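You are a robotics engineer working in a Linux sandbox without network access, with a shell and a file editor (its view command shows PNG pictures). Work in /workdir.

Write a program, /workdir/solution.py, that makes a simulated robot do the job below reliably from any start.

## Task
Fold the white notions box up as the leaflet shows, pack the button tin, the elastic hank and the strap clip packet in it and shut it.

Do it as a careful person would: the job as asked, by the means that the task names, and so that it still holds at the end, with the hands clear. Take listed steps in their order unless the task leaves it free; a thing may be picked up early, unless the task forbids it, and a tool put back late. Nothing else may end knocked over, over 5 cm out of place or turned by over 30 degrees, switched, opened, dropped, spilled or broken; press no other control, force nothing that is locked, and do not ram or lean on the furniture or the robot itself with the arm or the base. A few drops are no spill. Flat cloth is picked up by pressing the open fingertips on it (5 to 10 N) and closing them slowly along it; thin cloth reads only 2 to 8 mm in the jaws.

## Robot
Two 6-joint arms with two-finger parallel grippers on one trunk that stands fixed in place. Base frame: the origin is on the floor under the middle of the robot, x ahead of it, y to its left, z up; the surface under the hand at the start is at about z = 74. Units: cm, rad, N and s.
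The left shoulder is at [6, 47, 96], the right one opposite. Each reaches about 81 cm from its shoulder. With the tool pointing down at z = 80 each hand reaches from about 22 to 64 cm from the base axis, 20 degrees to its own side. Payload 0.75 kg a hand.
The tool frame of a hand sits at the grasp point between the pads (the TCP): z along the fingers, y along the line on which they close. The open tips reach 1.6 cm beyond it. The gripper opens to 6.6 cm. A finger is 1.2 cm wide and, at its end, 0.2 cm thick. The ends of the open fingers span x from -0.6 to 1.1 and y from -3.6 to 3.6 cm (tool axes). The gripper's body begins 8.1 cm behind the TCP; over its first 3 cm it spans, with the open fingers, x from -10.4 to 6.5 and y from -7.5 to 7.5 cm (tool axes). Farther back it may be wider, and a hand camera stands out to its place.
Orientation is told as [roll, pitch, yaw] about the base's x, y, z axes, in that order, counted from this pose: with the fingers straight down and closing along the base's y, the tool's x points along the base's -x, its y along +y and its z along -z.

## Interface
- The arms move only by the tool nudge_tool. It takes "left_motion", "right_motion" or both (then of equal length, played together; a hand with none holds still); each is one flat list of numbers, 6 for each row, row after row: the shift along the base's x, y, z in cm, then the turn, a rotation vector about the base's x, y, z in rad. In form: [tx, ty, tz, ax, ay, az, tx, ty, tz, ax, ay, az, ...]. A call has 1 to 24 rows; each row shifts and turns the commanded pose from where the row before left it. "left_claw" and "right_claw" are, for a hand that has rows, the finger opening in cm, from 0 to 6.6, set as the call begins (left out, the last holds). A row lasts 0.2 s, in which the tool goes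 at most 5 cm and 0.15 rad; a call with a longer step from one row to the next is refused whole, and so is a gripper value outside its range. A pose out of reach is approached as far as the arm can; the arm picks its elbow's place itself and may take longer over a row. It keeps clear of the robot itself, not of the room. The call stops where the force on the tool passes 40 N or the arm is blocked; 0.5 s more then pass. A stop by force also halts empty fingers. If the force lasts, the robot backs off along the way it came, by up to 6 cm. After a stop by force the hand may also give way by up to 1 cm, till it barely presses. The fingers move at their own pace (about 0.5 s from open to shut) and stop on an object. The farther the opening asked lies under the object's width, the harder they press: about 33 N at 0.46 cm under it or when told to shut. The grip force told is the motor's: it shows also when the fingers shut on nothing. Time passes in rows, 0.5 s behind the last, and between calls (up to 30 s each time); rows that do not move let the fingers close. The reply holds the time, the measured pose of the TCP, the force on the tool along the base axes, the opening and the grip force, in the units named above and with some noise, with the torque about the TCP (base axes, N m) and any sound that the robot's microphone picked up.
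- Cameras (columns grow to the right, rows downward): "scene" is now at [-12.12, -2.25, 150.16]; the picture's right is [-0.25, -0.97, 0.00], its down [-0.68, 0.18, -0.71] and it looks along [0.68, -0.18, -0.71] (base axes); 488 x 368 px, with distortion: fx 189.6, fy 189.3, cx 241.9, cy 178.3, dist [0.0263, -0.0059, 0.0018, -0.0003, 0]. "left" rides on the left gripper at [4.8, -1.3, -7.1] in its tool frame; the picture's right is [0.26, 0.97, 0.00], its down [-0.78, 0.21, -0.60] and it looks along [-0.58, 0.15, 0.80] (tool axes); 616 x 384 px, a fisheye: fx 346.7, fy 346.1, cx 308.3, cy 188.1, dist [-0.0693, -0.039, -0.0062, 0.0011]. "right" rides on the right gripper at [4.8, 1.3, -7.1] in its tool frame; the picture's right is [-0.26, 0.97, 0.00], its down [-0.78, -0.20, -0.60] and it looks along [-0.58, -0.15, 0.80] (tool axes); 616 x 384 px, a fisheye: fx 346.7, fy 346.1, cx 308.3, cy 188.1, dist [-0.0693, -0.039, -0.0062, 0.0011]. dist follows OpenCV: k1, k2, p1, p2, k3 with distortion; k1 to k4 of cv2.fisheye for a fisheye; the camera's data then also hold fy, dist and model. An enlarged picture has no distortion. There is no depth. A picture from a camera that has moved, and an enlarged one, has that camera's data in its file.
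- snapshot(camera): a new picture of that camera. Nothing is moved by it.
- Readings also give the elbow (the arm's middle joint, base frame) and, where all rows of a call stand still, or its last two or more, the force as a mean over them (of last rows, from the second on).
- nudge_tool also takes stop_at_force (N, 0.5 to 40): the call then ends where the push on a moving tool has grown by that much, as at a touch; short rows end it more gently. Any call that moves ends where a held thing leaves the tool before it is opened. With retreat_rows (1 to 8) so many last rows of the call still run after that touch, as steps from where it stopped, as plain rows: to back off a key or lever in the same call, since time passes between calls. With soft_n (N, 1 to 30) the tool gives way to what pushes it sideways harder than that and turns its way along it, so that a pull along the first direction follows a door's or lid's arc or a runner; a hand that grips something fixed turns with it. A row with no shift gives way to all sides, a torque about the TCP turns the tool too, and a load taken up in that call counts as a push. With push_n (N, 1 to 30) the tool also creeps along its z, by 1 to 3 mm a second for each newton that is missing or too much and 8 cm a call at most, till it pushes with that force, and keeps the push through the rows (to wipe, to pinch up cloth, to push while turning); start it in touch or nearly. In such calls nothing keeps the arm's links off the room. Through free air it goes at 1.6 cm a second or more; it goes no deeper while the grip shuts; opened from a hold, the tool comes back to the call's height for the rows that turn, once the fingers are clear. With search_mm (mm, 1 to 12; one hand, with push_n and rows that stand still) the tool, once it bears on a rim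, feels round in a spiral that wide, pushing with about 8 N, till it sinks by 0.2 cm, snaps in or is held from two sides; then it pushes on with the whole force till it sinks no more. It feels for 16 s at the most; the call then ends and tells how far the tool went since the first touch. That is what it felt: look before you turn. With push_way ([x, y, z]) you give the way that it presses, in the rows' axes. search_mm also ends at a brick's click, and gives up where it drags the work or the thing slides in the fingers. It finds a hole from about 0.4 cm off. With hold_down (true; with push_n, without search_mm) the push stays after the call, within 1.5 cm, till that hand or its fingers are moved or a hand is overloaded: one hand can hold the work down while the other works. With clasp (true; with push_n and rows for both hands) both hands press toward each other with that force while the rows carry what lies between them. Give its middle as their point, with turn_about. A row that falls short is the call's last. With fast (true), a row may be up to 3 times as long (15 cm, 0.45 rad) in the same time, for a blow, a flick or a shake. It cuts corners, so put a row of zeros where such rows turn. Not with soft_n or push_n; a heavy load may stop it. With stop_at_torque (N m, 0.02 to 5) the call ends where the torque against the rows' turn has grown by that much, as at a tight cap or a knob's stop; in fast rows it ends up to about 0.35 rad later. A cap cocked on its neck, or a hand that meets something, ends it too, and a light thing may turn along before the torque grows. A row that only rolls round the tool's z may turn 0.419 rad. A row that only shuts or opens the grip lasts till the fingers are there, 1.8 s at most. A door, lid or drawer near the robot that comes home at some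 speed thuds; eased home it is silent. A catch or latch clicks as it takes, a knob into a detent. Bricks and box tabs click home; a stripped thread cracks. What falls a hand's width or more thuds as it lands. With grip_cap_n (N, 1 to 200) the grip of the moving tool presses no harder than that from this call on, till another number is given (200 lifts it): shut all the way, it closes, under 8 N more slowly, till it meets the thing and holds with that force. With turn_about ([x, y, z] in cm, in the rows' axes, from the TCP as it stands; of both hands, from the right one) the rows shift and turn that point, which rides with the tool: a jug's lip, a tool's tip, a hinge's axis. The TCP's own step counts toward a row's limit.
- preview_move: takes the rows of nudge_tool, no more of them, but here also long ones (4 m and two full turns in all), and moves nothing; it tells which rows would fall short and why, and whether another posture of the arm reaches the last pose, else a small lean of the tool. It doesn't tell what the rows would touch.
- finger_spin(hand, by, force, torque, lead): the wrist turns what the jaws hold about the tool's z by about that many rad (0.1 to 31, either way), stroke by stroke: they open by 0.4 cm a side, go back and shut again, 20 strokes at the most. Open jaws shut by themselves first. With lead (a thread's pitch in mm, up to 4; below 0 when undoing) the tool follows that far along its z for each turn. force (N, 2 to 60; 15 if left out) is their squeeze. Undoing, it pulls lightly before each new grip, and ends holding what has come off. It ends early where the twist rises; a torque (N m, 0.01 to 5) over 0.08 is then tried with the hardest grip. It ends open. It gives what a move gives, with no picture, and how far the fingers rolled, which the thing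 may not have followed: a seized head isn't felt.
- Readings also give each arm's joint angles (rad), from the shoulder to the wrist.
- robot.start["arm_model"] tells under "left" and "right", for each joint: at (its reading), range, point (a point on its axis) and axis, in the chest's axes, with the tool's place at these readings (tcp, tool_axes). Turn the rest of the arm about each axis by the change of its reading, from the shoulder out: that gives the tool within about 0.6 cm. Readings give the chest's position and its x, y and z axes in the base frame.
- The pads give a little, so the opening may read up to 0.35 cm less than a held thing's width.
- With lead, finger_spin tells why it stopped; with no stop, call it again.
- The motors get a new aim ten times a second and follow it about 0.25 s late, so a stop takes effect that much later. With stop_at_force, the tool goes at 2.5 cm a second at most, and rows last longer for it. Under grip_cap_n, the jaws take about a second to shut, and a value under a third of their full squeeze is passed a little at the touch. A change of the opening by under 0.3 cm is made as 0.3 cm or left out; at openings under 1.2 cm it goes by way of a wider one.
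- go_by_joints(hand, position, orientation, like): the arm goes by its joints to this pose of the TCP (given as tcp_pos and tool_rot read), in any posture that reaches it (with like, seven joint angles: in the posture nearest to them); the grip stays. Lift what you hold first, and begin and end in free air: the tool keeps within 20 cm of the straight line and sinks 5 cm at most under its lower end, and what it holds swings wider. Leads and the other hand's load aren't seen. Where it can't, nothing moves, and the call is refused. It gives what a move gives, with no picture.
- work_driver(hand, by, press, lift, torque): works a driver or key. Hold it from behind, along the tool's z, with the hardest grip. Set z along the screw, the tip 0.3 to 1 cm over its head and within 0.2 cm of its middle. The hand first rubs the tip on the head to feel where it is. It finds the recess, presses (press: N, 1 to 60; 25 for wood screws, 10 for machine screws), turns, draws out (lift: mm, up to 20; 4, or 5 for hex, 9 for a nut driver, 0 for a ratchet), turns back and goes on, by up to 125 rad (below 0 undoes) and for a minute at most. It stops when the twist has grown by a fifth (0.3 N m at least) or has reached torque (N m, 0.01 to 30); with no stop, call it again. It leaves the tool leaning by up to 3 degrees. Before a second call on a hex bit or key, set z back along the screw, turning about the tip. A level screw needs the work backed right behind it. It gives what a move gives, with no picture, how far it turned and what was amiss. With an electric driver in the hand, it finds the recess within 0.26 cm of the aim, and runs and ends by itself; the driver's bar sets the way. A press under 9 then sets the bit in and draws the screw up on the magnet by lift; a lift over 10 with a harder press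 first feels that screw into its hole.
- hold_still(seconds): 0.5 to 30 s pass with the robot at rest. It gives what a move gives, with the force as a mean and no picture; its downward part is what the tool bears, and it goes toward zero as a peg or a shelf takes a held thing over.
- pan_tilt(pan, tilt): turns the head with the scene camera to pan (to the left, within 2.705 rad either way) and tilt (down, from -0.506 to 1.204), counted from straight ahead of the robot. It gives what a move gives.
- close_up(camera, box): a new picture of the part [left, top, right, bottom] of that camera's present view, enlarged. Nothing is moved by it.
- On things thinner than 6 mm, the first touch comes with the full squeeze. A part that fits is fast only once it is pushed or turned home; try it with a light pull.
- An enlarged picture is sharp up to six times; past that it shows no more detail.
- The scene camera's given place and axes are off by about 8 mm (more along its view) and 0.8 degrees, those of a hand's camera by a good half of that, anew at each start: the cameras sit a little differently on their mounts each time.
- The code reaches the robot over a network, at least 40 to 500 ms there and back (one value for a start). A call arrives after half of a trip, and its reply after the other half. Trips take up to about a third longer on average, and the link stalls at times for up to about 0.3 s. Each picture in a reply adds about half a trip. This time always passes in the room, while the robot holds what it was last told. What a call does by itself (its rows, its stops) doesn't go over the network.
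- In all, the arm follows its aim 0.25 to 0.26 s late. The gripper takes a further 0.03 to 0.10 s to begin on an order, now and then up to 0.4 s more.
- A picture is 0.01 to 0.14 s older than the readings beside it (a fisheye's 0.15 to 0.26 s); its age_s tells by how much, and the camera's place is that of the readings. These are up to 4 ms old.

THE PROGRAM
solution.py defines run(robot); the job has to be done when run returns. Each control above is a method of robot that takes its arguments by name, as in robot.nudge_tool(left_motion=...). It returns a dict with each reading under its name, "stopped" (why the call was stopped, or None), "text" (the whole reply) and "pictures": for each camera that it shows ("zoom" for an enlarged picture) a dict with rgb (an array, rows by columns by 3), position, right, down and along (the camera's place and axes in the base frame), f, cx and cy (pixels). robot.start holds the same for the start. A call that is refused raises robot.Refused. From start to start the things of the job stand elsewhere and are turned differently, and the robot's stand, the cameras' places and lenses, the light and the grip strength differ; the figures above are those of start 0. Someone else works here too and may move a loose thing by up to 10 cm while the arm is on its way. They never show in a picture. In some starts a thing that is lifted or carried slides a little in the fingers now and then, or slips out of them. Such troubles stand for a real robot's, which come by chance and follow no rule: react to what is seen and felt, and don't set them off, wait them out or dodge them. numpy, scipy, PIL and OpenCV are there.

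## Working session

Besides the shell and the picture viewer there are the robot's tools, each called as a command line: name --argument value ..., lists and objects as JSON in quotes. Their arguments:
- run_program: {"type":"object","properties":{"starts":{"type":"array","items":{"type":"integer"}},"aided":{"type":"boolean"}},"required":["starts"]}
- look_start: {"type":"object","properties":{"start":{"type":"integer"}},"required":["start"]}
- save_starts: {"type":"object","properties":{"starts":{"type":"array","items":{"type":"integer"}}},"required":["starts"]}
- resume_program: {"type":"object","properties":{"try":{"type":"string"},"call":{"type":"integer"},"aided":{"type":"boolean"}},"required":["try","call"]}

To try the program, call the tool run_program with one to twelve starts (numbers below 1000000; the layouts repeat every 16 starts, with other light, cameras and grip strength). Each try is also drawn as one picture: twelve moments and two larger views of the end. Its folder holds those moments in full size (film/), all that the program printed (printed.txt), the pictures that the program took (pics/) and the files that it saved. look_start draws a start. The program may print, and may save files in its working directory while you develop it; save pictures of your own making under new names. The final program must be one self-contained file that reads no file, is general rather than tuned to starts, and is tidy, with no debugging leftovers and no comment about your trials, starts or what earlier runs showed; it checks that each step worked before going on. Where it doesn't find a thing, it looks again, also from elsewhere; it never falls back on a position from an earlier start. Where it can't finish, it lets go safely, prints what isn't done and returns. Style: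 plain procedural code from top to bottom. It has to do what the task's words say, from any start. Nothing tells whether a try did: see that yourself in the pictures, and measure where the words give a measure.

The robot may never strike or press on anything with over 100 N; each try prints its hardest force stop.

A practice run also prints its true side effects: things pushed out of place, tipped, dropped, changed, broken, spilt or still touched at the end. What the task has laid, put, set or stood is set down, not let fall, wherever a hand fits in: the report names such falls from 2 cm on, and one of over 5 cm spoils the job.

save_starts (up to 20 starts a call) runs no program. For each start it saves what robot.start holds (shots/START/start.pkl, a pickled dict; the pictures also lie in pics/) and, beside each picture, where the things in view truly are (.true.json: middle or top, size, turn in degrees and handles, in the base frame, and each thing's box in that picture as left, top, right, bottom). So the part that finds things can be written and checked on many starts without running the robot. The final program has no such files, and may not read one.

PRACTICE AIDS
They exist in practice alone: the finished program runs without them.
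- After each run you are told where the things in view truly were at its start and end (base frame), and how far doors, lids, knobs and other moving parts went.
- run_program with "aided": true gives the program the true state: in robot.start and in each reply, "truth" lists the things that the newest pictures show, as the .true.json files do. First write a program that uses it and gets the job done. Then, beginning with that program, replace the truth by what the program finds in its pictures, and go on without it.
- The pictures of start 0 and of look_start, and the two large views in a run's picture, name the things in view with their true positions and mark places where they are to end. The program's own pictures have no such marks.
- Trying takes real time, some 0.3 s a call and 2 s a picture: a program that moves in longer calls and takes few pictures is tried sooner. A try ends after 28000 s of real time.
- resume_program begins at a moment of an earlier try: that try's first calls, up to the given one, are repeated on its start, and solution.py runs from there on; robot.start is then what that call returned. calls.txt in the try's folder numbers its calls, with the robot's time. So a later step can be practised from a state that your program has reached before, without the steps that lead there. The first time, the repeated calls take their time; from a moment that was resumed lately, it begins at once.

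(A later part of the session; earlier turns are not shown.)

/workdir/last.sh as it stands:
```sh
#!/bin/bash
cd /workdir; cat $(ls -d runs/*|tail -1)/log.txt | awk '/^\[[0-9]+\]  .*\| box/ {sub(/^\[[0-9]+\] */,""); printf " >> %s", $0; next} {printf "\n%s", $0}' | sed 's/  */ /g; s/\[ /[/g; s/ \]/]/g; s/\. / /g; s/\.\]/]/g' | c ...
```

```bash
cd /workdir; cat src/d_vision.py
```

```text
# ---------------------------------------------------------------- cameras

MOUNT_AT = np.array([4.82, 1.28, -7.09])
MOUNT_AXES = np.array([[-0.2560, 0.9667, 0.0], [-0.7758, -0.2054, -0.5966], [-0.5767, -0.1528, 0.8026]]).T


def project(cam, points):
    """Pixels of points of the base frame."""
    d = np.atleast_2d(points) - cam['position']
    x, y, z = d @ cam['right'], d @ cam['down'], d @ cam['along']
    k = cam.get('dist')
    if cam.get('model') == 'fisheye':
        r = np.hypot(x, y) + 1e-12
        t = np.minimum(np.arctan2(r, z), 1.25)
        scale = t * (1 + k[0] * t ** 2 + k[1] * t ** 4 + k[2] * t ** 6 + k[3] * t ** 8) / r
        u, v = x * scale, y * scale
    else:
        u, v = x / z, y / z
        if cam.get('model') == 'radial':
            r2 = u * u + v * v
            scale = 1 + k[0] * r2 + k[1] * r2 ** 2 + k[4] * r2 ** 3
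            u, v = (u * scale + 2 * k[2] * u * v + k[3] * (r2 + 2 * u * u),
                    v * scale + k[2] * (r2 + 2 * v * v) + 2 * k[3] * u * v)
    return np.column_stack([cam['cx'] + cam['f'] * u, cam['cy'] + cam.get('fy', cam['f']) * v])


def placed(picture, position, axes):
    return dict(picture, position=position, right=axes[:, 0], down=axes[:, 1], along=axes[:, 2])


def in_view(cam, points, border=4):
    rows, cols = cam['rgb'].shape[:2]
    u, v = project(cam, points).T
    d = points - cam['position']
    ahead = d @ cam['along'] > 0.52 * np.linalg.norm(d, axis=1)
    return ahead & (u > border) & (u < cols - 1 - border) & (v > border) & (v < rows - 1 - border)


def hidden_by(solid, eye, points, margin):
    """Which of the sight lines to the points pass through the convex solid."""
    planes = ConvexHull(solid).equations
    start = planes[:, :3] @ eye + planes[:, 3] - margin
    rate = (points - eye) @ planes[:, :3].T
    t = -start / np.where(np.abs(rate) < 1e-9, 1e-9, rate)
    return np.where(rate < 0, t, 0).max(1).clip(0) < np.where(rate >= 0, t, 1).min(1).clip(None, 1)


def finger_solids(width):
    return [np.array([(x, side * (y + width / 2), z) for x, y, z in FINGER]) for side in (-1, 1)]


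def robot_solids(hand):
    """Convex pieces of an arm and its hand, as they stand now."""
    p, R, _, points = chain(hand, read_joints(hand) + offset(hand))
    solids = [np.array(s) @ R.T + p for s in finger_solids(opening(hand)) + HAND_BODY]
    cube = np.array(block((-4, 4), (-4, 4), (-4, 4)))
    return solids + [np.vstack([points[a] + cube, points[b] + cube]) for a, b in ((1, 2), (2, 4))]


def shade(picture, blur=0.7):
    return np.log(cv2.GaussianBlur(picture['rgb'].astype(np.float32).mean(2), (0, 0), blur) + 8)


def find_edges(image, at, normal, reach):
    """Along each normal, the best step from light to dark: its offset, its height and its light side."""
    offsets = np.arange(-reach - 2, reach + 2.1, 0.5)
    q = at[:, None] + offsets[None, :, None] * normal[:, None]
    line = map_coordinates(image, [q[..., 1], q[..., 0]], order=1, mode='nearest')
    drop, offsets = line[:, :-4] - line[:, 4:], offsets[2:-2]
    peak = (drop[:, 1:-1] >= drop[:, :-2]) & (drop[:, 1:-1] >= drop[:, 2:])
    k = (peak * np.minimum(drop[:, 1:-1], 0.35) * np.exp(-0.5 * (offsets[1:-1] / reach) ** 2)).argmax(1) + 1
    i = np.arange(len(k))
    a, b, c = drop[i, k - 1], drop[i, k], drop[i, k + 1]
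    between = 0.5 * np.clip(0.5 * (a - c) / (a - 2 * b + c - 1e-9), -1, 1)
    return offsets[k] + between, b * peak[i, k - 1], line[i, k - 1]


def edge_normals(cam, points, along, out):
    """Pixels of edge points and the normals there that point to the outer side."""
    at = project(cam, points)
    tangent = project(cam, points + 0.01 * along) - at
    normal = np.column_stack([tangent[:, 1], -tangent[:, 0]]) / (np.linalg.norm(tangent, axis=1)[:, None] + 1e-12)
    return at, normal * np.sign(((project(cam, points + 0.01 * out) - at) * normal).sum(1))[:, None]


def finger_edges(width):
    """Points on the outline of the open fingertips in the tool frame, and the ways along and into them."""
    points, along, inward = [], [], []
    for side in (-1, 1):
        for start, way, length, into in (((0.785, width / 2 + 0.2, 1.6), (0.229, 0.349, -1), 2.6, (-1, 0, 0)),
                                         ((-0.183, width / 2, 1.6), (-0.344, 0.09, -1), 2.6, (0, 1, 0)),
                                         ((-0.183, width / 2, 1.6), (1, 0, 0), 0.97, (0, 1, 0))):
            flip = np.array([1, side, 1])
            for t in np.arange(0.15, length - 0.1, 0.12):
                points.append(flip * (np.array(start) + t * np.array(way)))
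                along.append(flip * way)
                inward.append(flip * into)
    return np.array(points), np.array(along), np.array(inward)


def find_mount(hand, picture):
    """Where the hand's camera sits, from the outline of the open fingers; None if that isn't clear."""
    flip = np.diag([1.0, 1.0 if hand == 'right' else -1.0, 1.0])
    axes = flip @ MOUNT_AXES @ np.diag([flip[1, 1], 1.0, 1.0])
    points, along, inward = finger_edges(opening(hand))
    image = shade(picture)
    prior = np.diag(1 / np.array([0.3, 0.3, 0.7, 0.005, 0.005, 0.007]) ** 2)

    def camera(e):
        return placed(picture, flip @ MOUNT_AT + axes @ e[:3], axes @ turn(e[3:]))

    best = (0.6, None)
    for depth in (0.0, 1.0, -1.0):
        e = np.array([0, 0, depth, 0, 0, 0])
        for reach in (30, 18, 10, 5, 3, 2):
            at, normal = edge_normals(camera(e), points, along, inward)
            found, height, _ = find_edges(image, at, normal, reach)
            target, scale = at + found[:, None] * normal, max(0.5, reach / 4)
            for _ in range(3):
                miss, *nudged = [((project(camera(e + d), points) - target) * normal).sum(1)
                                 for d in [np.zeros(6), *(1e-5 * np.eye(6))]]
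                J = (np.array(nudged) - miss).T / 1e-5
                weight = (height > 0.12) / (scale ** 2 + miss ** 2)
                e = e - np.linalg.solve(J.T @ (weight[:, None] * J) + prior, J.T @ (weight * miss) + prior @ e)
        share = np.mean((height > 0.12) & (np.abs(miss) < 1))
        if share > best[0]:
            best = (share, (camera(e)['position'], axes @ turn(e[3:])))
    return best[1]


def take(camera):
    """A picture, with what is needed to work out where it was taken from."""
    picture = dict(note(S.robot.snapshot(camera=camera))['pictures'][camera], source=camera)
    picture['solids'] = [s for hand in HANDS if hand != camera for s in robot_solids(hand)]
    if camera == 'scene':
        S.overview = picture
    else:
        picture.update(joints=read_joints(camera), width=opening(camera))
    return picture


def take_close(centre, half_width):
    """An enlarged picture from the head camera, round a point of the base frame."""
    cam = camera_of(S.overview, S.x)[0]
    u, v = project(cam, centre)[0]
    w = half_width * cam['f'] / ((centre - cam['position']) @ cam['along'])
    rows, cols = cam['rgb'].shape[:2]
    u, v = np.clip(u, w, cols - w), np.clip(v, 0.75 * w, rows - 0.75 * w)
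    box = [int(u - w), int(v - 0.75 * w), int(u + w), int(v + 0.75 * w)]
    picture = dict(note(S.robot.close_up(camera='scene', box=box))['pictures']['zoom'], source='scene')
    picture['solids'] = [s for hand in HANDS for s in robot_solids(hand)]
    return picture


def camera_of(picture, x, slack=0.0):
    """The camera of a picture as it truly stood, the own fingers before it, and the axes of its errors."""
    hand = picture['source']
    if hand == 'scene':
        position = picture['position'] + x[HEAD][:3]
        axes = turn(x[HEAD][3:]) @ np.column_stack([picture['right'], picture['down'], picture['along']])
        return placed(picture, position, axes), [], (np.eye(3), np.tile(position, (3, 1)))
    p, R, axes, points = chain(hand, picture['joints'] + x[OFFSET[hand]] + slack)
    at, mount = S.arm[hand].mount
    return placed(picture, p + R @ at, R @ mount), [s @ R.T + p for s in finger_solids(picture['width'])], (axes, points)


# ---------------------------------------------------------------- seeing the box

SLACK = np.radians([0.12, 0.15, 0.25, 0.25, 0.3, 0.3])


def box_edges(picture, x, slack, margin):
    """The visible edge points: their numbers, places on their panels, pixels and outward normals."""
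    cam, fingers, _ = camera_of(picture, x, slack)
    frames = panel_frames(x[PLACE], x[FOLDS])
    local, seen = seen_edges(frames, cam['position'])
    points = carried(frames, EDGE_PANEL, local)
    seen &= in_view(cam, points)
    for solid in fingers:
        seen &= ~hidden_by(solid, cam['position'], points, margin)
    for solid in picture['solids']:
        seen &= ~hidden_by(solid, cam['position'], points, margin + 0.2)
    which = np.flatnonzero(seen)
    Rs = frames[0][EDGE_PANEL[which]]
    out = np.einsum('nij,nj->ni', Rs, EDGE_OUT[which])
    return (which, local[which], *edge_normals(cam, points[which], np.cross(out, Rs[:, :, 2]), out))


def edge_rates(picture, x, slack, which, local, normal):
    """Pixels of edge points, how they move along their normals with each unknown, and pixels per cm."""
    cam, _, (axes, pivots) = camera_of(picture, x, slack)
    frames = panel_frames(x[PLACE], x[FOLDS])
    panels = EDGE_PANEL[which]
    points = carried(frames, panels, local)
    at = project(cam, points)
    slope = np.column_stack([((project(cam, points + 1e-3 * e) - at) * normal).sum(1) * 1e3 for e in np.eye(3)])

    def about(axes, pivots):
        return np.einsum('nki,ni->nk', np.cross(axes[None], points[:, None] - pivots[None]), slope)

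    J = np.zeros((len(points), len(x) + 6))
    J[:, :2] = slope[:, :2]
    J[:, 2:3] = about(UP[None], frames[1][:1])
    hinges = np.einsum('kij,kj->ki', frames[0], HINGE)
    J[:, FOLDS] = about(hinges, carried(frames, np.arange(len(NAMES)), PIVOT)) * CARRIES[panels]
    if picture['source'] == 'scene':
        J[:, HEAD] = -np.hstack([slope, about(axes, pivots)])
    else:
        J[:, OFFSET[picture['source']]] = J[:, -6:] = -about(axes, pivots)
    return at, J, np.linalg.norm(slope, axis=1)


def fit_box(picture, start, reach):
    """Fit the belief to a picture from a first guess, searching this many pixels for each edge."""
    size = len(S.x)
    mean = np.r_[S.x, np.zeros(6)]
    prior = np.zeros((size + 6, size + 6))
    prior[:size, :size] = np.linalg.inv(S.cov)
    prior[size:, size:] = np.diag(SLACK ** -2)
    z = np.r_[start, np.zeros(6)]
    image = shade(picture)
    lit = np.percentile(image, 97) - 1.2
    fit = SimpleNamespace(share=0.0, count=0, score=-np.inf, picture=picture)
    for reach in [r for r in (40, 30, 20, 12, 8, 5, 3, 2, 2) if r <= reach]:
        which, local, at, normal = box_edges(picture, z[:size], z[size:], 0.1 + 0.01 * reach)
        if len(which) < 25:
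            return fit
        found, height, light = find_edges(image, at, normal, reach)
        target, clear = at + found[:, None] * normal, (height > 0.12) & (light > lit)
        for _ in range(3):
            at, J, zoom = edge_rates(picture, z[:size], z[size:], which, local, normal)
            miss = ((at - target) * normal).sum(1)
            spread = np.hypot(max(0.4, reach / 4), 0.025 * zoom)
            weight = clear / (spread ** 2 + miss ** 2) / 6
            information = J.T @ (weight[:, None] * J) + prior
            z = z - np.linalg.solve(information, J.T @ (weight * miss) + prior @ (z - mean))
    fit.x, fit.slack, fit.cov = z[:size], z[size:], np.linalg.inv(information)[:size, :size]
    fit.which, fit.at, fit.good = which, at, clear & (np.abs(miss) < 2 * spread)
    fit.share, fit.count = fit.good.mean(), fit.good.sum()
    fit.surprise = np.sqrt((z - mean) @ prior @ (z - mean))
    fit.score = fit.count - (~fit.good).sum() - fit.surprise ** 2
    return fit


def shows(fit, name):
    """Whether a fit rests on enough edge points of a panel and of those that hang on it."""
    good = fit.good[CARRIES[EDGE_PANEL[fit.which], NAMES.index(name)]]
    return good.sum() >= 6 and good.mean() > 0.6


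def best_fit(picture, guesses=({},), tries=14):
    """The best of several fits. They start from guesses of some folds' angles and from places strewn widely."""
    for name, angle in guesses[0].items():
        expect(name, angle, 40)
    narrow = np.ones(len(S.x))
    narrow[[FOLDS.start + NAMES.index(name) for name in guesses[0]]] = 0.15
    strew = narrow[:, None] * np.linalg.cholesky(S.cov) @ np.random.default_rng(0).standard_normal((len(S.x), tries))
    best = None
    for n in range(tries):
        start = S.x + strew[:, n] * (n >= len(guesses))
        for name, angle in guesses[n % len(guesses)].items():
            start[FOLDS.start + NAMES.index(name)] += np.radians(angle - fold(name))
        fit = fit_box(picture, start, 30)
        if best is None or fit.score > best.score:
            best = fit
        if n + 1 >= len(guesses) and best.share > 0.88 and best.surprise < 4 and all(shows(best, k) for k in guesses[0]):
            break
    return best


def accept(fit):
    S.x, S.cov = fit.x, fit.cov
    if fit.picture['source'] != 'scene':
        S.arm[fit.picture['source']].slack = fit.slack


GRID = 0.5
GRID_CORNER = np.array([5.0, -65.0])
GRID_SHAPE = (150, 260)


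def from_above(cam, image, level):
    """An image resampled on a grid at this height: rows run along x, columns along y."""
    cells = np.indices(GRID_SHAPE).reshape(2, -1).T * GRID + GRID_CORNER
    pixels = project(cam, np.column_stack([cells, np.full(len(cells), level)])).astype(np.float32)
    return cv2.remap(image, pixels.reshape(*GRID_SHAPE, 2), None, cv2.INTER_LINEAR)


def cover(shapes, eye, level):
    """The cells of the grid that these outlines cover for the eye."""
    mask = np.zeros(GRID_SHAPE, np.uint8)
    for points in shapes:
        flat = eye[:2] + (points - eye)[:, :2] * ((level - eye[2]) / (points[:, 2:] - eye[2]))
        cells = ((flat - GRID_CORNER) / GRID)[:, ::-1]
        cv2.fillConvexPoly(mask, cv2.convexHull((cells * 16).astype(np.int32)), 1, shift=4)
    return mask


def box_outlines(place):
    Rs, ts = panel_frames(place, S.x[FOLDS])
    return [np.array(PANELS[name][3]) @ Rs[k][:, :2].T + ts[k] for k, name in enumerate(NAMES)]


def search_box(picture, swing, within):
    """The place at which the box's outline matches a picture of the head camera best."""
    cam, level = camera_of(picture, S.x)[0], TABLE + 2 * HALF
    image = from_above(cam, shade(picture), level)
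    dark, light = np.percentile(image[50:100, 70:190], [25, 85])
    image = np.clip((image - (dark + light) / 2) / (light - dark), -0.35, 0.35)
    image[cover(picture['solids'], cam['position'], level) > 0] = 0
    spectrum = np.fft.rfft2(image)
    shifts = np.stack(np.meshgrid(*[np.fft.fftfreq(n, 1 / n) * GRID for n in GRID_SHAPE], indexing='ij'), -1)
    best = (-np.inf, None)
    for yaw in S.x[2] + np.radians(np.arange(-swing, swing + 1, 2.0)):
        mask = cover(box_outlines(np.r_[S.x[:2], yaw]), cam['position'], level).astype(np.float32)
        rim = mask - cv2.GaussianBlur(mask, (0, 0), 3)
        score = np.fft.irfft2(spectrum * np.conj(np.fft.rfft2(rim)), GRID_SHAPE)
        score[np.linalg.norm(shifts, axis=2) > within] = -np.inf
        if score.max() > best[0]:
            best = (score.max(), np.r_[S.x[:2] + shifts.reshape(-1, 2)[score.argmax()], yaw])
    return best[1]


def find_box(guesses=({},), swing=30, within=14):
    """Find the box with the head camera, wherever near its last place it now lies."""
    S.x[PLACE] = search_box(take('scene'), swing, within)
    loosen(2.0)
    fit = best_fit(take_close(at_box([0, -7, 0]), 32), guesses)
    if fit.share < 0.6 or fit.count < 60:
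        return False
    accept(fit)
    return True


def look(camera, guesses=({},)):
    """Bring the belief up to date from a new picture; tells whether the box and the folds guessed at were seen."""
    picture = take(camera) if camera in HANDS else take_close(*camera)
    fit = best_fit(picture, guesses)
    if fit.share < 0.78:
        before = S.x.copy(), S.cov.copy()
        again = best_fit(picture, guesses) if find_box(guesses) else fit
        if again.score > fit.score:
            fit = again
        else:
            S.x, S.cov = before
    if fit.share < 0.6 or fit.count < 40:
        return False
    accept(fit)
    return all(shows(fit, name) for name in guesses[0])
```

```bash
cd /workdir; cat src/e_start.py src/f_crease.py dev/dbg.py dev/tail.py dev/e17.py dev/e15.py dev/lib.py
```

```text
# ---------------------------------------------------------------- getting about

SIGN = {'left': 1, 'right': -1}
SHOULDER = {hand: np.array([6.0, 47.0 * SIGN[hand], 96.0]) for hand in HANDS}
WORK_PLACE = np.array([38.0, 3.5, 0.0])


def leaning(hand, point, lean):
    """Tool axes that lean by this many degrees towards the hand's shoulder, with the wrist not rolled."""
    away = unit((point - SHOULDER[hand]) * [1, 1, 0])
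    return tool_axes(away * np.sin(np.radians(lean)) - UP * np.cos(np.radians(lean)), np.cross(UP, away))


def tip_pose(point, R):
    return point - R @ TIP, R


def raised(pose, by):
    return pose[0] + by * UP, pose[1]


def rise(hand, height):
    """Go straight up until the fingertips are this high over the table."""
    pose = pose_aimed(hand)
    missing = TABLE + height - (pose[0] + pose[1] @ TIP)[2]
    if missing > 0.3:
        glide(hand, [raised(pose, missing)], 2.0, push=0)
        in_free_air(hand)


def go(hand, pose, claw=None, height=9.0):
    """Swing the hand to a pose in free air by way of this height, over whatever stands between."""
    rise(hand, height)
    missing = max(0.0, TABLE + height - (pose[0] + pose[1] @ TIP)[2])
    stopped = travel({hand: raised(pose, missing)}, None if claw is None else {hand: claw})
    if missing and not stopped:
        stopped = glide(hand, [pose], 2.0)
        in_free_air(hand)
    if stopped:
        raise Trouble(f'the {hand} hand was stopped on its way')


def park(*hands):
    for hand in hands:
        rise(hand, 9.0)
    travel({hand: (np.array([28.0, 36.0 * SIGN[hand], 100.0]), tool_axes(-UP, [0, 1, 0])) for hand in hands})


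# ---------------------------------------------------------------- getting ready

def get_ready():
    """Find the blank, and learn from looks at it where each hand truly is."""
    travel({hand: (np.array([28.0, 36.0 * SIGN[hand], 100.0]), tool_axes(-UP, [0, 1, 0])) for hand in HANDS},
           dict.fromkeys(HANDS, OPEN))
    for pan in (0.0, 0.25, -0.25):
        note(S.robot.pan_tilt(pan=pan, tilt=0.9))
        S.x[PLACE] = 42.0, 3.0, 0.0
        if find_box(swing=70, within=25):
            break
    else:
        raise Trouble('the flat box is not to be seen')
    for hand in HANDS:
        s, seen = SIGN[hand], 0
        for point, fingers, closing in (([36, 8 * s, 94], [0.15, -0.25 * s, -1], [s, 0.6, 0]),
                                        ([36, 4 * s, 84], [0.2, -0.35 * s, -1], [s, 0.6, 0]),
                                        ([33, 6 * s, 82], [0.05, -0.1 * s, -1], [0, 1, 0]),
                                        ([40, 4 * s, 82], [0.3, -0.5 * s, -1], [s, -0.4, 0])):
            travel({hand: tip_pose(np.array(point, float), tool_axes(fingers, closing))})
            if S.arm[hand].mount is None:
                S.arm[hand].mount = find_mount(hand, take(hand))
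            seen += S.arm[hand].mount is not None and look(hand)
        if seen < 2:
            raise Trouble(f'the {hand} hand does not see the box')
        park(hand)


def slide_blank(goal):
    """Press a fingertip of each hand on the flat blank and slide it to where both reach all of it."""
    spots = {'left': np.array([0.0, 6.0, 0.0]), 'right': np.array([0.0, -20.0, 0.0])}

    def spot(hand, place):
        return turn(UP * place[2]) @ spots[hand] + [*place[:2], TABLE + 2 * HALF]

    def paths(points, pace):
        return {hand: line_path(hand, [tip_pose(p, axes[hand]) for p in points[hand]], pace) for hand in HANDS}

    for _ in range(5):
        start = S.x[PLACE].copy()
        if np.linalg.norm(start[:2] - goal[:2]) < 1.0 and abs(start[2] - goal[2]) < 0.06:
            return
        axes = {hand: easiest(hand, [leaning(hand, spot(hand, start), lean) for lean in (0, 8, 16, 24, 32)],
                              lambda R: [tip_pose(spot(hand, place), R) for place in (start, goal)]) for hand in HANDS}
        travel({hand: tip_pose(spot(hand, start) + 5 * UP, axes[hand]) for hand in HANDS}, dict.fromkeys(HANDS, 0.0))
        loosen(0.2)
        if not look((at_box([0, -7, 0]), 32)) or np.linalg.norm(S.x[:2] - start[:2]) > 1.5:
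            continue
        start = S.x[PLACE].copy()
        steps = int(max(np.linalg.norm(goal[:2] - start[:2]), 20 * abs(goal[2] - start[2])) / 0.7) + 2
        drive(paths({hand: [spot(hand, start)] for hand in HANDS}, 1.0))
        drive(paths({hand: [spot(hand, p) for p in [start] * 2 + list(np.linspace(start, goal, steps))]
                     for hand in HANDS}, 3.0), pushes=dict.fromkeys(HANDS, -5 * UP))
        for _ in range(2):
            aimed = {hand: pose_aimed(hand)[0] + axes[hand] @ TIP for hand in HANDS}
            drive(paths({hand: [aimed[hand] + (spot(hand, goal) - tip_now(hand)) * [1, 1, 0]] for hand in HANDS}, 0.5))
        drive(paths({hand: [spot(hand, goal)] * 2 + [spot(hand, goal) + 5 * UP] for hand in HANDS}, 1.5),
              pushes=dict.fromkeys(HANDS, 0))
        for hand in HANDS:
            in_free_air(hand)
        S.x[PLACE] = goal
        loosen(2.0)
        look((at_box([0, -7, 0]), 32))
    raise Trouble('the flat box does not slide into reach')
# ---------------------------------------------------------------- holding the card down

PRESS = 20.0


def frames_now():
    return panel_frames(S.x[PLACE], S.x[FOLDS])


def on_panel(name, point):
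    """Where a point of the flat blank, given with its height over the card's middle, now is."""
    Rs, ts = frames_now()
    return Rs[NAMES.index(name)] @ np.asarray(point, float) + ts[NAMES.index(name)]


def hold_down(hand, spot):
    """Press the shut fingertips on a spot of the card that lies on the table, leaning clear of the other hand."""
    pose = box_pose([*spot, 0.45], [0, -0.7 * SIGN[hand], -1], [0, 1, 0])
    go(hand, raised(pose, 1.5), 0.0)
    settle(hand, raised(pose, 1.5), 0.3)
    glide(hand, [pose], 0.7)
    S.holder = hand
    keep_holding()


def keep_holding():
    """Bring the holding hand's press back; a stop of the other hand takes it away."""
    if S.holder and not S.arm[S.holder].push.any():
        glide(S.holder, [pose_aimed(S.holder)] * 4, push=-PRESS * UP)


def let_up():
    hand, S.holder = S.holder, None
    glide(hand, [pose_aimed(hand)] * 3 + [raised(pose_aimed(hand), 3.0)], 1.5, push=0)
    in_free_air(hand)
    park(hand)


# ---------------------------------------------------------------- folding a panel up

KEPT = 0.6


def crease_job(hand, name, at, reach, closing, pitch):
    """The hand meets the crease at this point, closing this way and pitched so; the edge lies that far out."""
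    return SimpleNamespace(hand=hand, name=name, at=np.array(at), reach=reach, closing=closing, pitch=pitch)


def section(job):
    """Where the hand meets a crease, on the table, and the level way out across it."""
    return at_box([*job.at, 0]), box_axes() @ np.r_[PANELS[job.name][2], 0.0]


def ray(angle):
    return np.array([np.cos(np.radians(angle)), np.sin(np.radians(angle))])


def on_face(length, angle):
    """A point on a panel's outer face in the section across its crease: outwards, and up from the table."""
    return np.array([0, HALF]) + length * ray(angle) + HALF * ray(angle - 90)


def finger_corner(job, width=OPEN):
    """The lowest corner of the outer finger's pad, in the tool frame."""
    side = np.sign(np.dot(job.closing, PANELS[job.name][2]))
    return np.array([TIP[0] - 0.5 * np.sign(job.pitch), side * width / 2, TIP[2]])


def finger_pose(job, place, roll=-8.0, width=OPEN):
    """The pose with the outer fingertip at a place of the section and the hand rolled inwards about the crease."""
    point, out = section(job)
    R = tool_axes(-UP, box_axes() @ np.r_[job.closing, 0.0]) @ turn([0, np.radians(job.pitch), 0])
    R = turn(np.cross(out, UP) * np.radians(roll)) @ R
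    return point + place[0] * out + place[1] * UP - R @ finger_corner(job, width), R


def finger_place(job):
    """Where in the section the outer fingertip is."""
    point, out = section(job)
    off = tip_now(job.hand, finger_corner(job, opening(job.hand))) - point
    return np.array([off @ out, off[2]])


def come_down(hand, pose):
    """Bring the open hand from over a pose to just above it."""
    glide(hand, [raised(pose, max(1.0, pose_aimed(hand)[0][2] - pose[0][2])), raised(pose, 1.0)], 1.5, OPEN)
    in_free_air(hand)
    settle(hand, raised(pose, 1.0))


def raise_edge(job):
    """Pinch a flat panel's edge against a fingertip that is pressed on the card, and roll the hand to lift it."""
    hand, span = job.hand, OPEN - 0.5
    inner = np.array([job.reach - span, 2 * HALF])

    def pose(roll, width):
        return finger_pose(job, inner + width * ray(roll), roll, width)

    come_down(hand, pose(-2.6, OPEN))
    glide(hand, [pose(-2.6, OPEN)], 0.6)
    stopped = glide(hand, [pose(-2.6, OPEN)] * 3, push=-18 * UP)
    trace(job, 'down')
    stopped = stopped or glide(hand, [pose(-2.6, span)] * 2 + [pose(roll, span) for roll in (-2.2, -1.8)], 1.0,
                               span - 0.8, grip_cap_n=10)
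    trace(job, 'touched')
    span = opening(hand)
    inner[0] = finger_place(job)[0] - span
    press = 18 + np.clip(22 - S.reading[hand + '_force'][2], 0, 14)
    stopped = stopped or glide(hand, [pose(-1.5, span)] * 3, push=-press * UP)
    trace(job, f'press {press}')
    stopped = stopped or glide(hand, [pose(roll, span) for roll in (-1, 0, 1)], 1.0, span - 1.4, grip_cap_n=17)
    trace(job, 'pinched')
    for part in np.array_split(np.arange(3, 28, 3), 3 if D.peek else 1):
        stopped = stopped or glide(hand, [pose(roll, span - roll / 60) for roll in part], 3.0)
        trace(job, f'roll {part[-1]}')
    glide(hand, [pose_aimed(hand)], 3.0, OPEN, 0)
    glide(hand, [raised(pose(10, OPEN), 1.0), raised(pose(-8, OPEN), 6.5)], 2.0)
    in_free_air(hand)


def arc_step(job, start, angle):
    """The fingertip's place, and its push, for a panel that stood at the start angle and is now at this one.

    The pad first takes the panel's edge along by friction; the fingertip then gets under the panel's face.
    """
    first = min(1.1, on_face(job.reach, start)[1])
    under = np.interp(angle, [45, 80], [first, 1.1])
    edge, face = on_face(job.reach, angle) - [0, under], on_face(job.reach - 1.1, angle)
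    share = np.interp(angle, [70, 90], [0, 1])
    torque = min(angle - start, 18 + 0.07 * angle)
    force = torque / (job.reach - 1.1 * share) * ray(angle + 90) - np.interp(angle, [20, 80], [8, 1]) * ray(angle)
    return edge + share * (face - edge), force


def play(job, steps):
    out = section(job)[1]
    return follow(job.hand, [(finger_pose(job, place), force[0] * out + force[1] * UP) for place, force in steps])


def sweep(job, goal):
    """Fold a panel to the goal with the outer finger, keep it there till the crease has set, and let it go."""
    hand, start = job.hand, fold(job.name)
    place, force = arc_step(job, start, start)
    outside, down = place + [0.7, 0], np.array([0, -2.0 * (place[1] < 0.1)])
    come_down(hand, finger_pose(job, outside))
    stopped = play(job, [(outside + [0, 0.5], 0 * down)] + [(outside, down)] * 2
                   + [(outside + t * (place - outside), down + t * force) for t in (0.3, 0.6, 1, 1)])
    trace(job, 'at edge')
    angles = np.linspace(start, goal, int((goal - start) / 6) + 2)[1:]
    for part in (np.array_split(angles, 5) if D.peek else [angles]):
        stopped = stopped or play(job, [arc_step(job, start, angle) for angle in part])
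        trace(job, f'to {part[-1]:.0f} {arc_step(job, start, part[-1])[0]}')
    if not stopped:
        note(S.robot.hold_still(seconds=12))
        trace(job, 'held', True)
        play(job, [arc_step(job, angle, angle) for angle in np.linspace(goal, KEPT * goal - 10, 6)])
    clear = np.array([finger_place(job)[0] + 1.2, finger_place(job)[1]])
    glide(hand, [finger_pose(job, clear), finger_pose(job, [clear[0], 6.5])], 1.5, push=0)
    in_free_air(hand)


def look_at_crease(job, *guesses):
    """See a crease, which should be near one of these angles, from over it or, failing that, from elsewhere."""
    loosen(0.5)
    for place, roll in (([0.5, 6.5], -8), ([3.0, 10.0], 8), ([0.0, 14.0], -12)):
        glide(job.hand, [finger_pose(job, place, roll)], 2.0)
        in_free_air(job.hand)
        if look(job.hand, [{job.name: guess} for guess in guesses]):
            return
    raise Trouble(f'the {job.name} is not to be seen')


def crease(job, least, goal):
    """Fold a panel so far beyond upright that it springs back to no less than the least angle."""
    go(job.hand, finger_pose(job, [0.5, 6.5]), OPEN)
    look_at_crease(job, fold(job.name))
    for _ in range(4):
        start = fold(job.name)
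        if start >= least:
            return
        keep_holding()
        if job.reach * ray(start)[1] < 0.45:
            raise_edge(job)
            look_at_crease(job, 12, 0, 25)
        else:
            sweep(job, goal)
            look_at_crease(job, KEPT * goal, start, 70, 50, 30, 110)
            if 60 < fold(job.name) < least:
                goal += (least + 3 - fold(job.name)) / KEPT
    raise Trouble(f'the {job.name} does not stay folded')
import pickle, time, builtins, traceback
_log=open('log.txt','w')
def print(*a,**k):
    builtins.print(*a,**k,file=_log); _log.flush()
np.set_printoptions(precision=2, suppress=True, linewidth=200)
TN={'far side':'left side','near side':'right side','far front ear':'left front ear','near front ear':'right front ear','far back ear':'left back ear','near back ear':'right back ear','far wing':'left lid wing','near wing':'right lid wing','flap':'lid flap'}
D=SimpleNamespace(truth={},fresh=set(),n=0,calls=0)
_note=note
def note(r):
    D.calls+=1
    if r.get('truth') and r.get('pictures'):
        D.fresh=set()
        for t in r['truth']:
            n=t['name'].replace('white notions box','B'); D.truth[n]=t; D.fresh.add(n)
    if r.get('stopped'): print('   STOP',r['stopped'][:150])
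    for l in r.get('text','').split('\n'):
        if l and not l.startswith(('stops so far','left_','right_','time_s','chest','head','left joints','right joints')) and l!='taken' and 'times; it has' not in l and not r.get('stopped'): print('   TEXT',l[:200])
    return _note(r)
def tfold(n):
    t=D.truth.get('B '+TN.get(n,n)); return t['now'] if t else 0.0
def tplace():
    t=D.truth['B']; return np.array([t['centre'][0],t['centre'][1],wrap(np.radians(t['yaw']-180))])
def ab(n): return ''.join(w[0] for w in n.split()).upper() if ' ' in n else n
AB={n:ab(n) for n in NAMES}; AB['far wing']='fwing'; AB['near wing']='nwing'
def tstr(): return ' '.join(f"{AB[n]}={tfold(n):.0f}{'' if 'B '+TN.get(n,n) in D.fresh else '?'}" for n in NAMES[1:] if abs(tfold(n))>1.5)
def angles(tag=''):
    if 'B' not in D.truth: return
    t=D.truth['B']
    print(f'[{D.calls-1}]',tag,tstr(),'| box',t['centre'][:2],round(np.degrees(tplace()[2])),t['tilt'] or '')
def use_truth(doubt=1.0):
    for n in NAMES[1:]:
        if abs(tfold(n))>1 or abs(fold(n))>1: expect(n,tfold(n),doubt if 'B '+TN.get(n,n) in D.fresh else 6)
def show(h,tag='',pt=TIP):
    p,R=pose_now(h); a=pose_aimed(h)
    print(f"[{D.calls-1}] {tag} {h} tip",in_box(p+R@pt),'off',(p+R@pt-a[0]-a[1]@pt)@box_axes(),'F',np.array(S.reading[h+'_force']).round(0),'w',opening(h))
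def overlay(fit,name=None):
    im=fit.picture['rgb'][:,:,::-1].copy()
    if fit.count:
        for u,g in zip(fit.at,fit.good): cv2.circle(im,tuple(u.round().astype(int)),1,(0,0,255) if g else (255,128,0),-1)
    D.n+=1; cv2.imwrite(f'ov_{D.calls-1:03d}_{name or fit.picture["source"]}.jpg',im)
def report(fit,tag=''):
    overlay(fit)
    if fit.count: print(f'[{D.calls-1}] fit',tag,fit.picture['source'],f'share {fit.share:.2f} n {fit.count} sur {fit.surprise:.1f} place',fit.x[:2],f'{np.degrees(fit.x[2]):.1f}',' '.join(f"{AB[n]}={np.degrees(fit.x[FOLDS][k]):.0f}" for k,n in enumerate(NAMES) if abs(fit.x[FOLDS][k])>.03))
    else: print('fit failed',tag)
def peek(pt=(0,0,2),half=14,tag=''):
    p=take_close(at_box(pt),half); angles(tag); return p
def dlook(h,reach=12,tag=''):
    p=take(h); use_truth(); f=fit_box(p,S.x,reach); report(f,tag)
    if f.share>.5: accept(f)
    return f
def setup(robot):
    S.robot=robot; note(robot.start); reset_belief(); S.arm={h:load_arm(h) for h in HANDS}
    for h in HANDS: start_from_here(h)
def save_state(name='state'):
    pickle.dump((S.x,S.cov,S.arm,{k:v for k,v in S.__dict__.items() if k not in('robot','reading','x','cov','arm')},D.truth,D.calls),open(f'{name}.pkl','wb'))
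def load_state(robot,path):
    S.robot=robot; S.x,S.cov,S.arm,rest,D.truth,D.calls=pickle.load(open(path,'rb')); S.__dict__.update(rest); D.calls-=1; note(robot.start)
    if not hasattr(S,'holder'): S.holder=None
    for a in S.arm.values():
        if not hasattr(a,'push'): a.push,a.bend=np.zeros(3),np.zeros(6)
def dcalib(robot):
    setup(robot)
    travel({h:(np.array([28,36*s,100.]),tool_axes([0,0,-1],[0,1,0])) for h,s in (('left',1),('right',-1))})
    note(robot.pan_tilt(pan=0.0,tilt=0.9)); take('scene')
    S.x[PLACE]=tplace()
    f=fit_box(take_close(at_box([0,-7,0]),32),S.x,30); report(f); accept(f)
    for h,s in (('left',1),('right',-1)):
        for k,(pt,fi,cl) in enumerate((([-3,4*s-3,10],[.2,-.35*s,-1],[s,.6,0]),([-6,6*s-4,8],[.05,-.1*s,-1],[0,1,0]),([0,4*s-4,8],[.3,-.5*s,-1],[s,-.4,0]))):
            travel({h:box_pose(pt,fi,cl)})
            p=take(h)
            if k==0: S.arm[h].mount=find_mount(h,p); print(S.arm[h].mount[0])
            f=fit_box(p,S.x,40); report(f); accept(f)
        travel({h:box_pose([-6,22*s,18],[0,0,-1],[s,.6,0])})
        print(h,np.degrees(S.x[OFFSET[h]]))

_accept=accept
def accept(fit):
    _accept(fit); report(fit)
    if 'B' in D.truth:
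        angles(' true')
_best_fit=best_fit
def best_fit(picture,names=({},),tries=14):
    t=time.process_time(); x=(S.x.copy(),S.cov.copy()); f=_best_fit(picture,names,tries)
    ok=f.count and all(shows(f,n) for n in names[0])
    if f.share<.78 or not ok:
        print(f'[{D.calls-1}] POOR FIT {picture["source"]} share {f.share:.2f} n {f.count} shows {ok} t {time.process_time()-t:.1f}'); overlay(f,'poor')
    pickle.dump((picture,x,S.arm,names,{n:tfold(n) for n in NAMES[1:]},D.truth.get('B')),open(f'fit_{D.calls-1:03d}.pkl','wb'))
    return f
D.peek=False
def trace(job,tag,pk=False):
    h=job.hand; o='right' if h=='left' else 'left'; point,out=section(job); w=opening(h)
    v=tip_now(h,finger_corner(job,w)*[1,-1,1])-point
    print(f'[{D.calls-1}]',tag,'tip',finger_place(job),f'in ({v@out:.2f},{v[2]:.2f}) w {w} g {S.reading[h+"_grasp_force"]}','F',np.array(S.reading[h+'_force']).round(0),'H',np.array(S.reading[o+'_force']).round(0))
    if pk or D.peek: take_close(section(job)[0],16); angles()
_run=run
def run(robot):
    try: _run(robot)
    except Exception: print(traceback.format_exc()[-900:])
def run(robot):
    load_state(robot,'/workdir/runs/030_start10/state.pkl')
    D.peek=True
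    hold_down('right',(0,-4))
    crease(crease_job('left','far side',(8.15,4),4.2,(-1,0),16),78,140)
    crease(crease_job('left','near side',(-8.15,4),4.2,(-1,0),16),78,140)
    save_state(); print('saved at',D.calls-1)
def run(robot):
    setup(robot)
    get_ready()
    for h in HANDS: print(h,np.degrees(S.x[OFFSET[h]]))
    slide_blank(WORK_PLACE)
    park(*HANDS)
    save_state(); print('saved at',D.calls-1)
import glob,pickle,sys
_src=''.join(open(f).read() for f in sorted(glob.glob('/workdir/src/*.py')))
exec(_src)
np.set_printoptions(precision=2,suppress=True,linewidth=200)
```

```bash
cd /workdir; cat dev/clear.py; ls runs/040_start10 runs/040_start10/film; tail -5 runs/040_start10/calls.txt; ls start0 start0/pics; cat start0/pics/000_scene.true.json 2>/dev/null | head -80
```

```text
exec(open('/workdir/dev/lib.py').read())
from scipy.optimize import nnls
import pickle, itertools
np.set_printoptions(precision=2,suppress=True,linewidth=200)
st=pickle.load(open('/workdir/shots/10/start.pkl','rb'))
S.robot=SimpleNamespace(start=st); S.reading=st; reset_belief(); S.arm={h:load_arm(h) for h in HANDS}
S.x[PLACE]=38,3.5,0
def gap(A,B):
    c=A.mean(0); A=A-c; B=B-c
    M=np.vstack([np.hstack([A.T,-B.T]),np.r_[np.full(len(A),300.),np.zeros(len(B))],np.r_[np.zeros(len(A)),np.full(len(B),300.)]])
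    return nnls(M,np.array([0,0,0,300.,300.]),maxiter=500)[1]
def solids(hand,pose,w):
    q=posture(hand,pose)
    if q is None: return None
    p,R,_,pts=chain(hand,q)
    cube=np.array(block((-3,3),(-3,3),(-3,3)))
    return [np.array(s)@R.T+p for s in finger_solids(w)+HAND_BODY]+[np.vstack([pts[2]+cube,pts[4]+cube])]
def clearance(a,b):
    return min(gap(A,B) for A in a for B in b if np.linalg.norm(A.mean(0)-B.mean(0))<35)
def pinch_pose(job,inward,height,roll,width):
    r=np.radians(roll)
    return finger_pose(job,[-inward+width*np.cos(r),height+width*np.sin(r)],roll,width)
def job_poses(job):
    a=OPEN-job.reach-.5
    return [(pinch_pose(job,a,.3,r,w),w) for r,w in ((-3,6.6),(22,5.5))]+[(finger_pose(job,p),6.6) for p in ([job.reach+1,6],[job.reach+1,0],[1,3],[-3,1.5],[0,6])]
def holder_pose(hand,spot,az,lean,roll):
    point=at_box([*spot,.3])
    away=turn(UP*np.radians(az))@unit((point-SHOULDER[hand])*[1,1,0])
    R=tool_axes(away*np.sin(np.radians(lean))-UP*np.cos(np.radians(lean)),np.cross(UP,away))@turn([0,0,np.radians(roll)])
    return tip_pose(point,R)
def search(jobs,hand,spots,azs=(0,),leans=(25,35),rolls=(0,90,-90,150,-150),top=8):
    W=[[solids(j.hand,p,w) for p,w in job_poses(j)] for j in jobs]
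    for j in jobs: print(j.name,'ease',ease(j.hand,[p for p,w in job_poses(j)]))
    res=[]
    for spot,az,lean,roll in itertools.product(spots,azs,leans,rolls):
        pose=holder_pose(hand,spot,az,lean,roll); e=ease(hand,[pose])
        if e<.12: continue
        H=solids(hand,pose,0); low=min(s[:,2].min() for s in H[2:])-TABLE; xmin=min(s[:,0].min() for s in H[:6])
        c=[min(clearance(H,w) for w in Wj) for Wj in W]
        res.append((min(c),c,spot,az,lean,roll,e,low,xmin))
    res.sort(key=lambda r:-r[0])
    for r in res[:top]: print(np.array(r[1]),r[2:6],'ease %.2f low %.1f xmin %.1f'%r[6:])
    return res
runs/040_start10:
calls.txt
film
film.png
fit_053.pkl
fit_075.pkl
fit_095.pkl
fit_115.pkl
fit_120.pkl
fit_141.pkl
fit_160.pkl
log.txt
ov_053_left.jpg
ov_075_left.jpg
ov_095_left.jpg
ov_115_left.jpg
ov_120_left.jpg
ov_141_left.jpg
ov_160_left.jpg
pics
printed.txt
solution.py
state.pkl

runs/040_start10/film:
00_62s.png
01_75s.png
02_81s.png
03_92s.png
04_99s.png
05_111s.png
06_117s.png
07_141s.png
08_149s.png
09_168s.png
10_177s.png
11_198s.png
156 194.2 s close_up
157 196.1 s nudge_tool
158 197.5 s nudge_tool
159 198.3 s nudge_tool
160 198.3 s snapshot
start0:
pics

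start0/pics:
000_left.json
000_left.png
000_right.json
000_right.png
000_scene.json
000_scene.png
```

View /workdir/runs/040_start10/film.png

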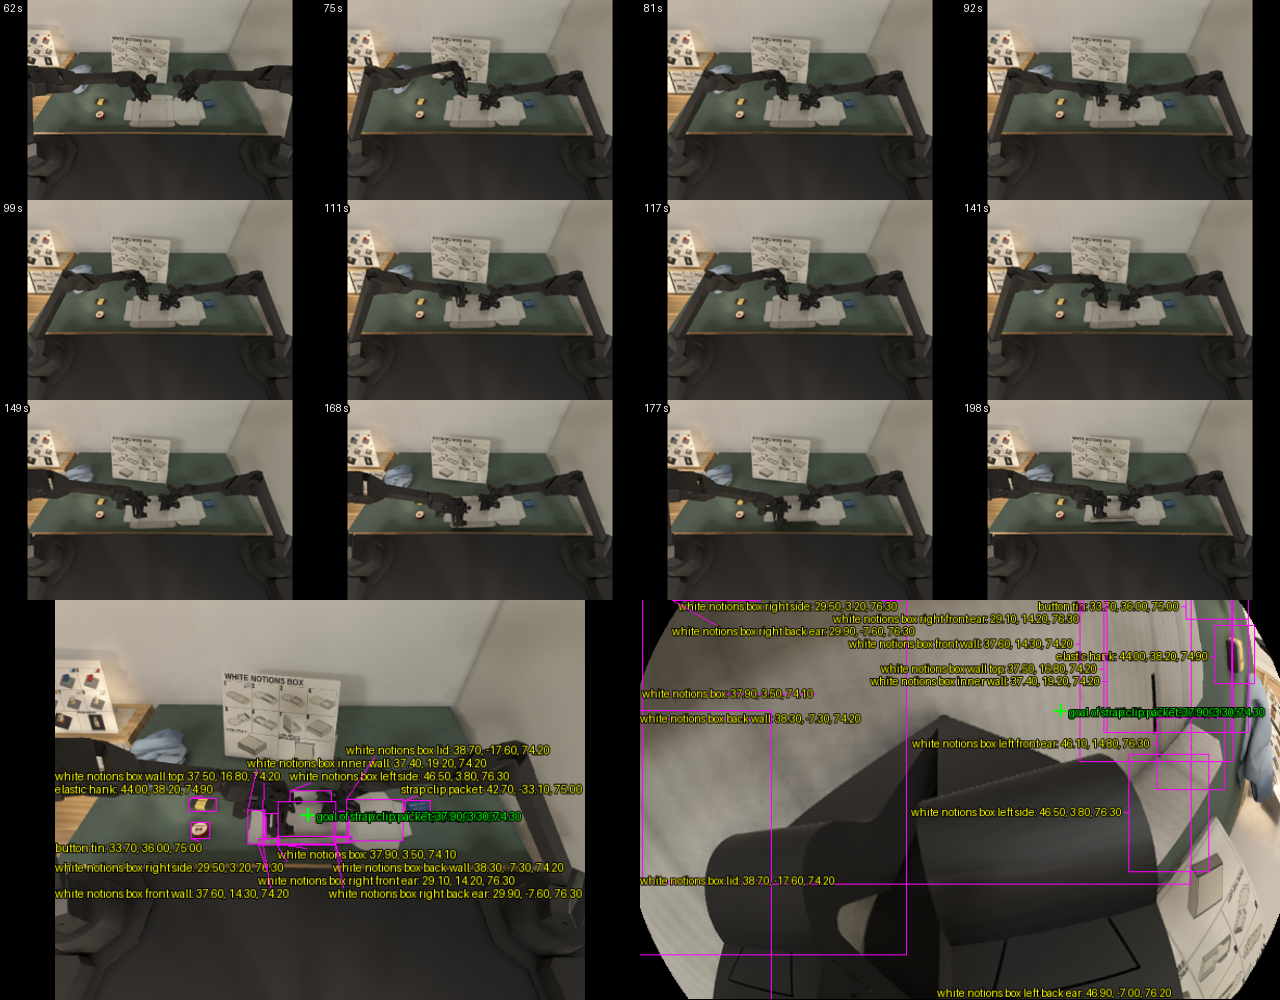

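```bash
cd /workdir; ./last.sh 220; cat runs/040_start10/printed.txt | head -40; ls shots/10 shots/10/pics; ls tmp | head -80
```

```text
[53] fit left share 1.00 n 187 sur 0.4 place [38.5 3.57] -0.2 >> true | box [38.3, 3.4] 0 
[58] down tip [4.83 -0.13] in (-1.74,0.13) w 6.57 g 0.0 F [-4 1 19] H [2 3 18] >> | box [38.3, 3.4] 0 
[60] touched tip [4.12 -0.01] in (-1.75,0.13) w 5.87 g 7.7 F [11 -8 11] H [1 3 20] >> | box [38.3, 3.4] 0 
[62] press 29.0 tip [4.14 -0.03] in (-1.73,0.10) w 5.87 g 8.0 F [9 -9 33] H [3 6 18] >> | box [38.3, 3.4] 0 
[64] pinched tip [4.09 0.26] in (-1.74,0.13) w 5.83 g 15.7 F [13 -12 16] H [2 3 20] >> FS=5 | box [38.3, 3.4] 0 
[66] roll 9 tip [3.82 1.03] in (-1.08,0.20) w 4.97 g 10.5 F [11 -10 14] H [1 4 20] >> FS=14 | box [38.2, 3.5] 1 
[68] roll 18 tip [3.06 1.55] in (-1.12,0.23) w 4.38 g 0.1 F [13 -10 17] H [2 4 20] >> | box [38.2, 3.5] 1 
[70] roll 27 tip [2.73 2.23] in (-1.16,0.30) w 4.35 g 0.1 F [12 -11 16] H [1 3 20] >> | box [38.2, 3.5] 1 
[75] fit left share 1.00 n 184 sur 0.6 place [38.3 3.6] 0.6 >> true | box [38.2, 3.5] 1 
[78] down tip [4.58 -0.07] in (-2.01,0.18) w 6.6 g 0.0 F [-8 5 22] H [2 3 20] >> | box [38.2, 3.5] 1 
[80] touched tip [4.24 0.03] in (-1.95,0.16) w 6.19 g 8.1 F [10 -7 7] H [1 3 21] >> FS=2 | box [38.2, 3.5] 1 
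[82] press 32.0 tip [4.26 0.03] in (-1.93,0.14) w 6.19 g 8.0 F [11 -9 34] H [3 5 19] >> FS=2 | box [38.1, 3.5] 1 
[84] pinched tip [4.22 0.3] in (-1.94,0.17) w 6.17 g 16.2 F [13 -12 20] H [2 4 21] >> FS=6 | box [38.1, 3.5] 1 
[86] roll 9 tip [4.06 1.19] in (-1.95,0.22) w 6.08 g 16.3 F [14 -12 20] H [2 3 21] >> FS=17 | box [38.1, 3.5] 1 
[88] roll 18 tip [3.6 2.01] in (-1.31,0.37) w 5.18 g 9.9 F [12 -10 16] H [1 2 22] >> FS=26 | box [38.0, 3.5] 2 
[90] roll 27 tip [2.7 2.37] in (-1.39,0.36) w 4.56 g 0.0 F [12 -13 20] H [2 4 20] >> FS=9 | box [38.0, 3.5] 2 
[95] fit left share 1.00 n 182 sur 0.7 place [38.06 3.67] 1.5 FS=10 >> true FS=9 | box [38.0, 3.5] 2 
[98] at edge tip [4.1 0.03] in (-2.44,0.96) w 6.6 g 1.4 F [16 -8 -4] H [-0 2 24] >> FS=10 | box [37.9, 3.5] 2 
[100] to 40 [3.33 1.97] tip [3.34 1.83] in (-3.18,2.82) w 6.6 g 1.1 F [21 -11 -8] H [1 2 23] >> FS=35 | box [37.9, 3.6] 2 
[102] to 69 [1.64 3.03] tip [1.91 3.15] in (-4.62,4.09) w 6.6 g 1.0 F [18 -9 -4] H [1 1 23] >> FS=61 | box [37.8, 3.6] 2 
[104] to 93 [0 3.25] tip [0.16 3.56] in (-6.37,4.52) w 6.6 g 1.1 F [16 -7 -0] H [-0 1 22] >> FS=87 | box [37.8, 3.6] 2 
[106] to 116 [-1.24 2.99] tip [-1.47 3.13] in (-8.00,4.09) w 6.6 g 0.8 F [13 -5 1] H [1 3 22] >> FS=116 | box [37.8, 3.6] 2 
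[108] to 140 [-2.28 2.26] tip [-2.31 2.46] in (-8.82,3.38) w 6.58 g 0.4 F [11 -5 3] H [2 3 22] >> FS=135 | box [37.8, 3.6] 2 
[110] held tip [-2.34 2.45] in (-8.88,3.36) w 6.6 g 0.4 F [8 -3 2] H [1 1 22] >> FS=135 | box [37.8, 3.6] 2 
[115] fit left share 0.98 n 195 sur 0.7 place [37.89 3.66] 1.9 FS=80 >> true FS=80 | box [37.8, 3.6] 2 
[120] fit left share 1.00 n 163 sur 1.0 place [37.74 3.82] 1.7 FS=80 >> true FS=80 | box [37.8, 3.6] 2 
[124] down tip [4.63 -0.1] in (-1.90,0.19) w 6.54 g 0.1 F [0 -1 24] H [1 3 20] >> FS=80 | box [37.8, 3.6] 2 
[126] touched tip [4.17 -0.11] in (-1.72,0.10) w 5.9 g 7.6 F [-5 8 21] H [1 1 21] >> FS=80 | box [37.8, 3.5] 2 
[128] press 18.7 tip [4.16 -0.08] in (-1.72,0.09) w 5.88 g 8.5 F [-1 2 23] H [-0 2 24] >> FS=80 | box [37.8, 3.5] 2 
[130] pinched tip [4.18 0.18] in (-1.47,0.12) w 5.65 g 14.8 F [-7 9 24] H [0 1 22] >> FS=80 NS=4 | box [37.8, 3.5] 2 
[132] roll 9 tip [4.07 0.88] in (-1.11,0.11) w 5.24 g 14.9 F [-6 7 24] H [1 2 23] >> FS=80 NS=14 | box [37.8, 3.5] 2 
[134] roll 18 tip [3.84 1.61] in (-0.96,0.12) w 5.03 g 11.8 F [-9 8 23] H [-0 2 22] >> FS=80 NS=24 | box [37.8, 3.5] 2 
[136] roll 27 tip [3.48 2.29] in (-0.94,0.14) w 4.92 g 8.6 F [-9 7 22] H [0 1 21] >> FS=80 NS=35 | box [37.8, 3.5] 2 
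[141] fit left share 1.00 n 164 sur 0.8 place [37.81 3.79] 1.6 FS=80 NS=12 >> true FS=80 NS=12 | box [37.8, 3.5] 2 
[143] at edge tip [4.07 -0.05] in (-2.46,0.92) w 6.6 g 0.2 F [-11 5 6] H [1 1 22] >> FS=80 NS=12 | box [37.8, 3.5] 2 
[145] to 41 [3.27 1.93] tip [3.42 1.52] in (-3.11,2.49) w 6.6 g 0.3 F [-7 -0 -10] H [1 1 23] >> FS=80 NS=34 | box [37.9, 3.5] 2 
[147] to 70 [1.57 3.01] tip [2.09 2.82] in (-4.44,3.75) w 6.6 g 0.1 F [-10 4 -3] H [1 1 22] >> FS=80 NS=59 | box [37.9, 3.5] 2 
[149] to 93 [-0.03 3.25] tip [-0.57 3.34] in (-7.10,4.33) w 6.6 g 0.0 F [-11 6 3] H [1 1 23] >> FS=80 NS=100 | box [37.9, 3.5] 2 
[151] to 117 [-1.26 2.99] tip [-1.53 3.04] in (-8.06,4.00) w 6.6 g 0.1 F [-9 4 6] H [2 2 22] >> FS=80 NS=118 | box [37.9, 3.5] 2 
[153] to 140 [-2.28 2.26] tip [-2.43 2.32] in (-8.96,3.27) w 6.6 g 0.0 F [-9 6 12] H [0 2 22] >> FS=80 NS=137 NFE=-4 NBE=-4 | box [37.9, 3.5] 2 
[155] held tip [-2.52 2.2] in (-9.06,3.14) w 6.6 g 0.0 F [-6 3 9] H [-0 2 22] >> FS=80 NS=140 NFE=-11 NBE=-11 | box [37.9, 3.5] 2 
[160] fit left share 0.97 n 153 sur 1.1 place [38.31 3.77] 1.5 FS=80 NS=82 >> true FS=80 NS=83 | box [37.9, 3.5] 2 
saved at 160

shots/10:
pics
start.pkl

shots/10/pics:
000_left.json
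000_left.png
000_left.true.json
000_right.json
000_right.png
000_right.true.json
000_scene.json
000_scene.png
000_scene.true.json
m.png
m2.png
s1.py
scene0.png
scene1.png
x.png
```

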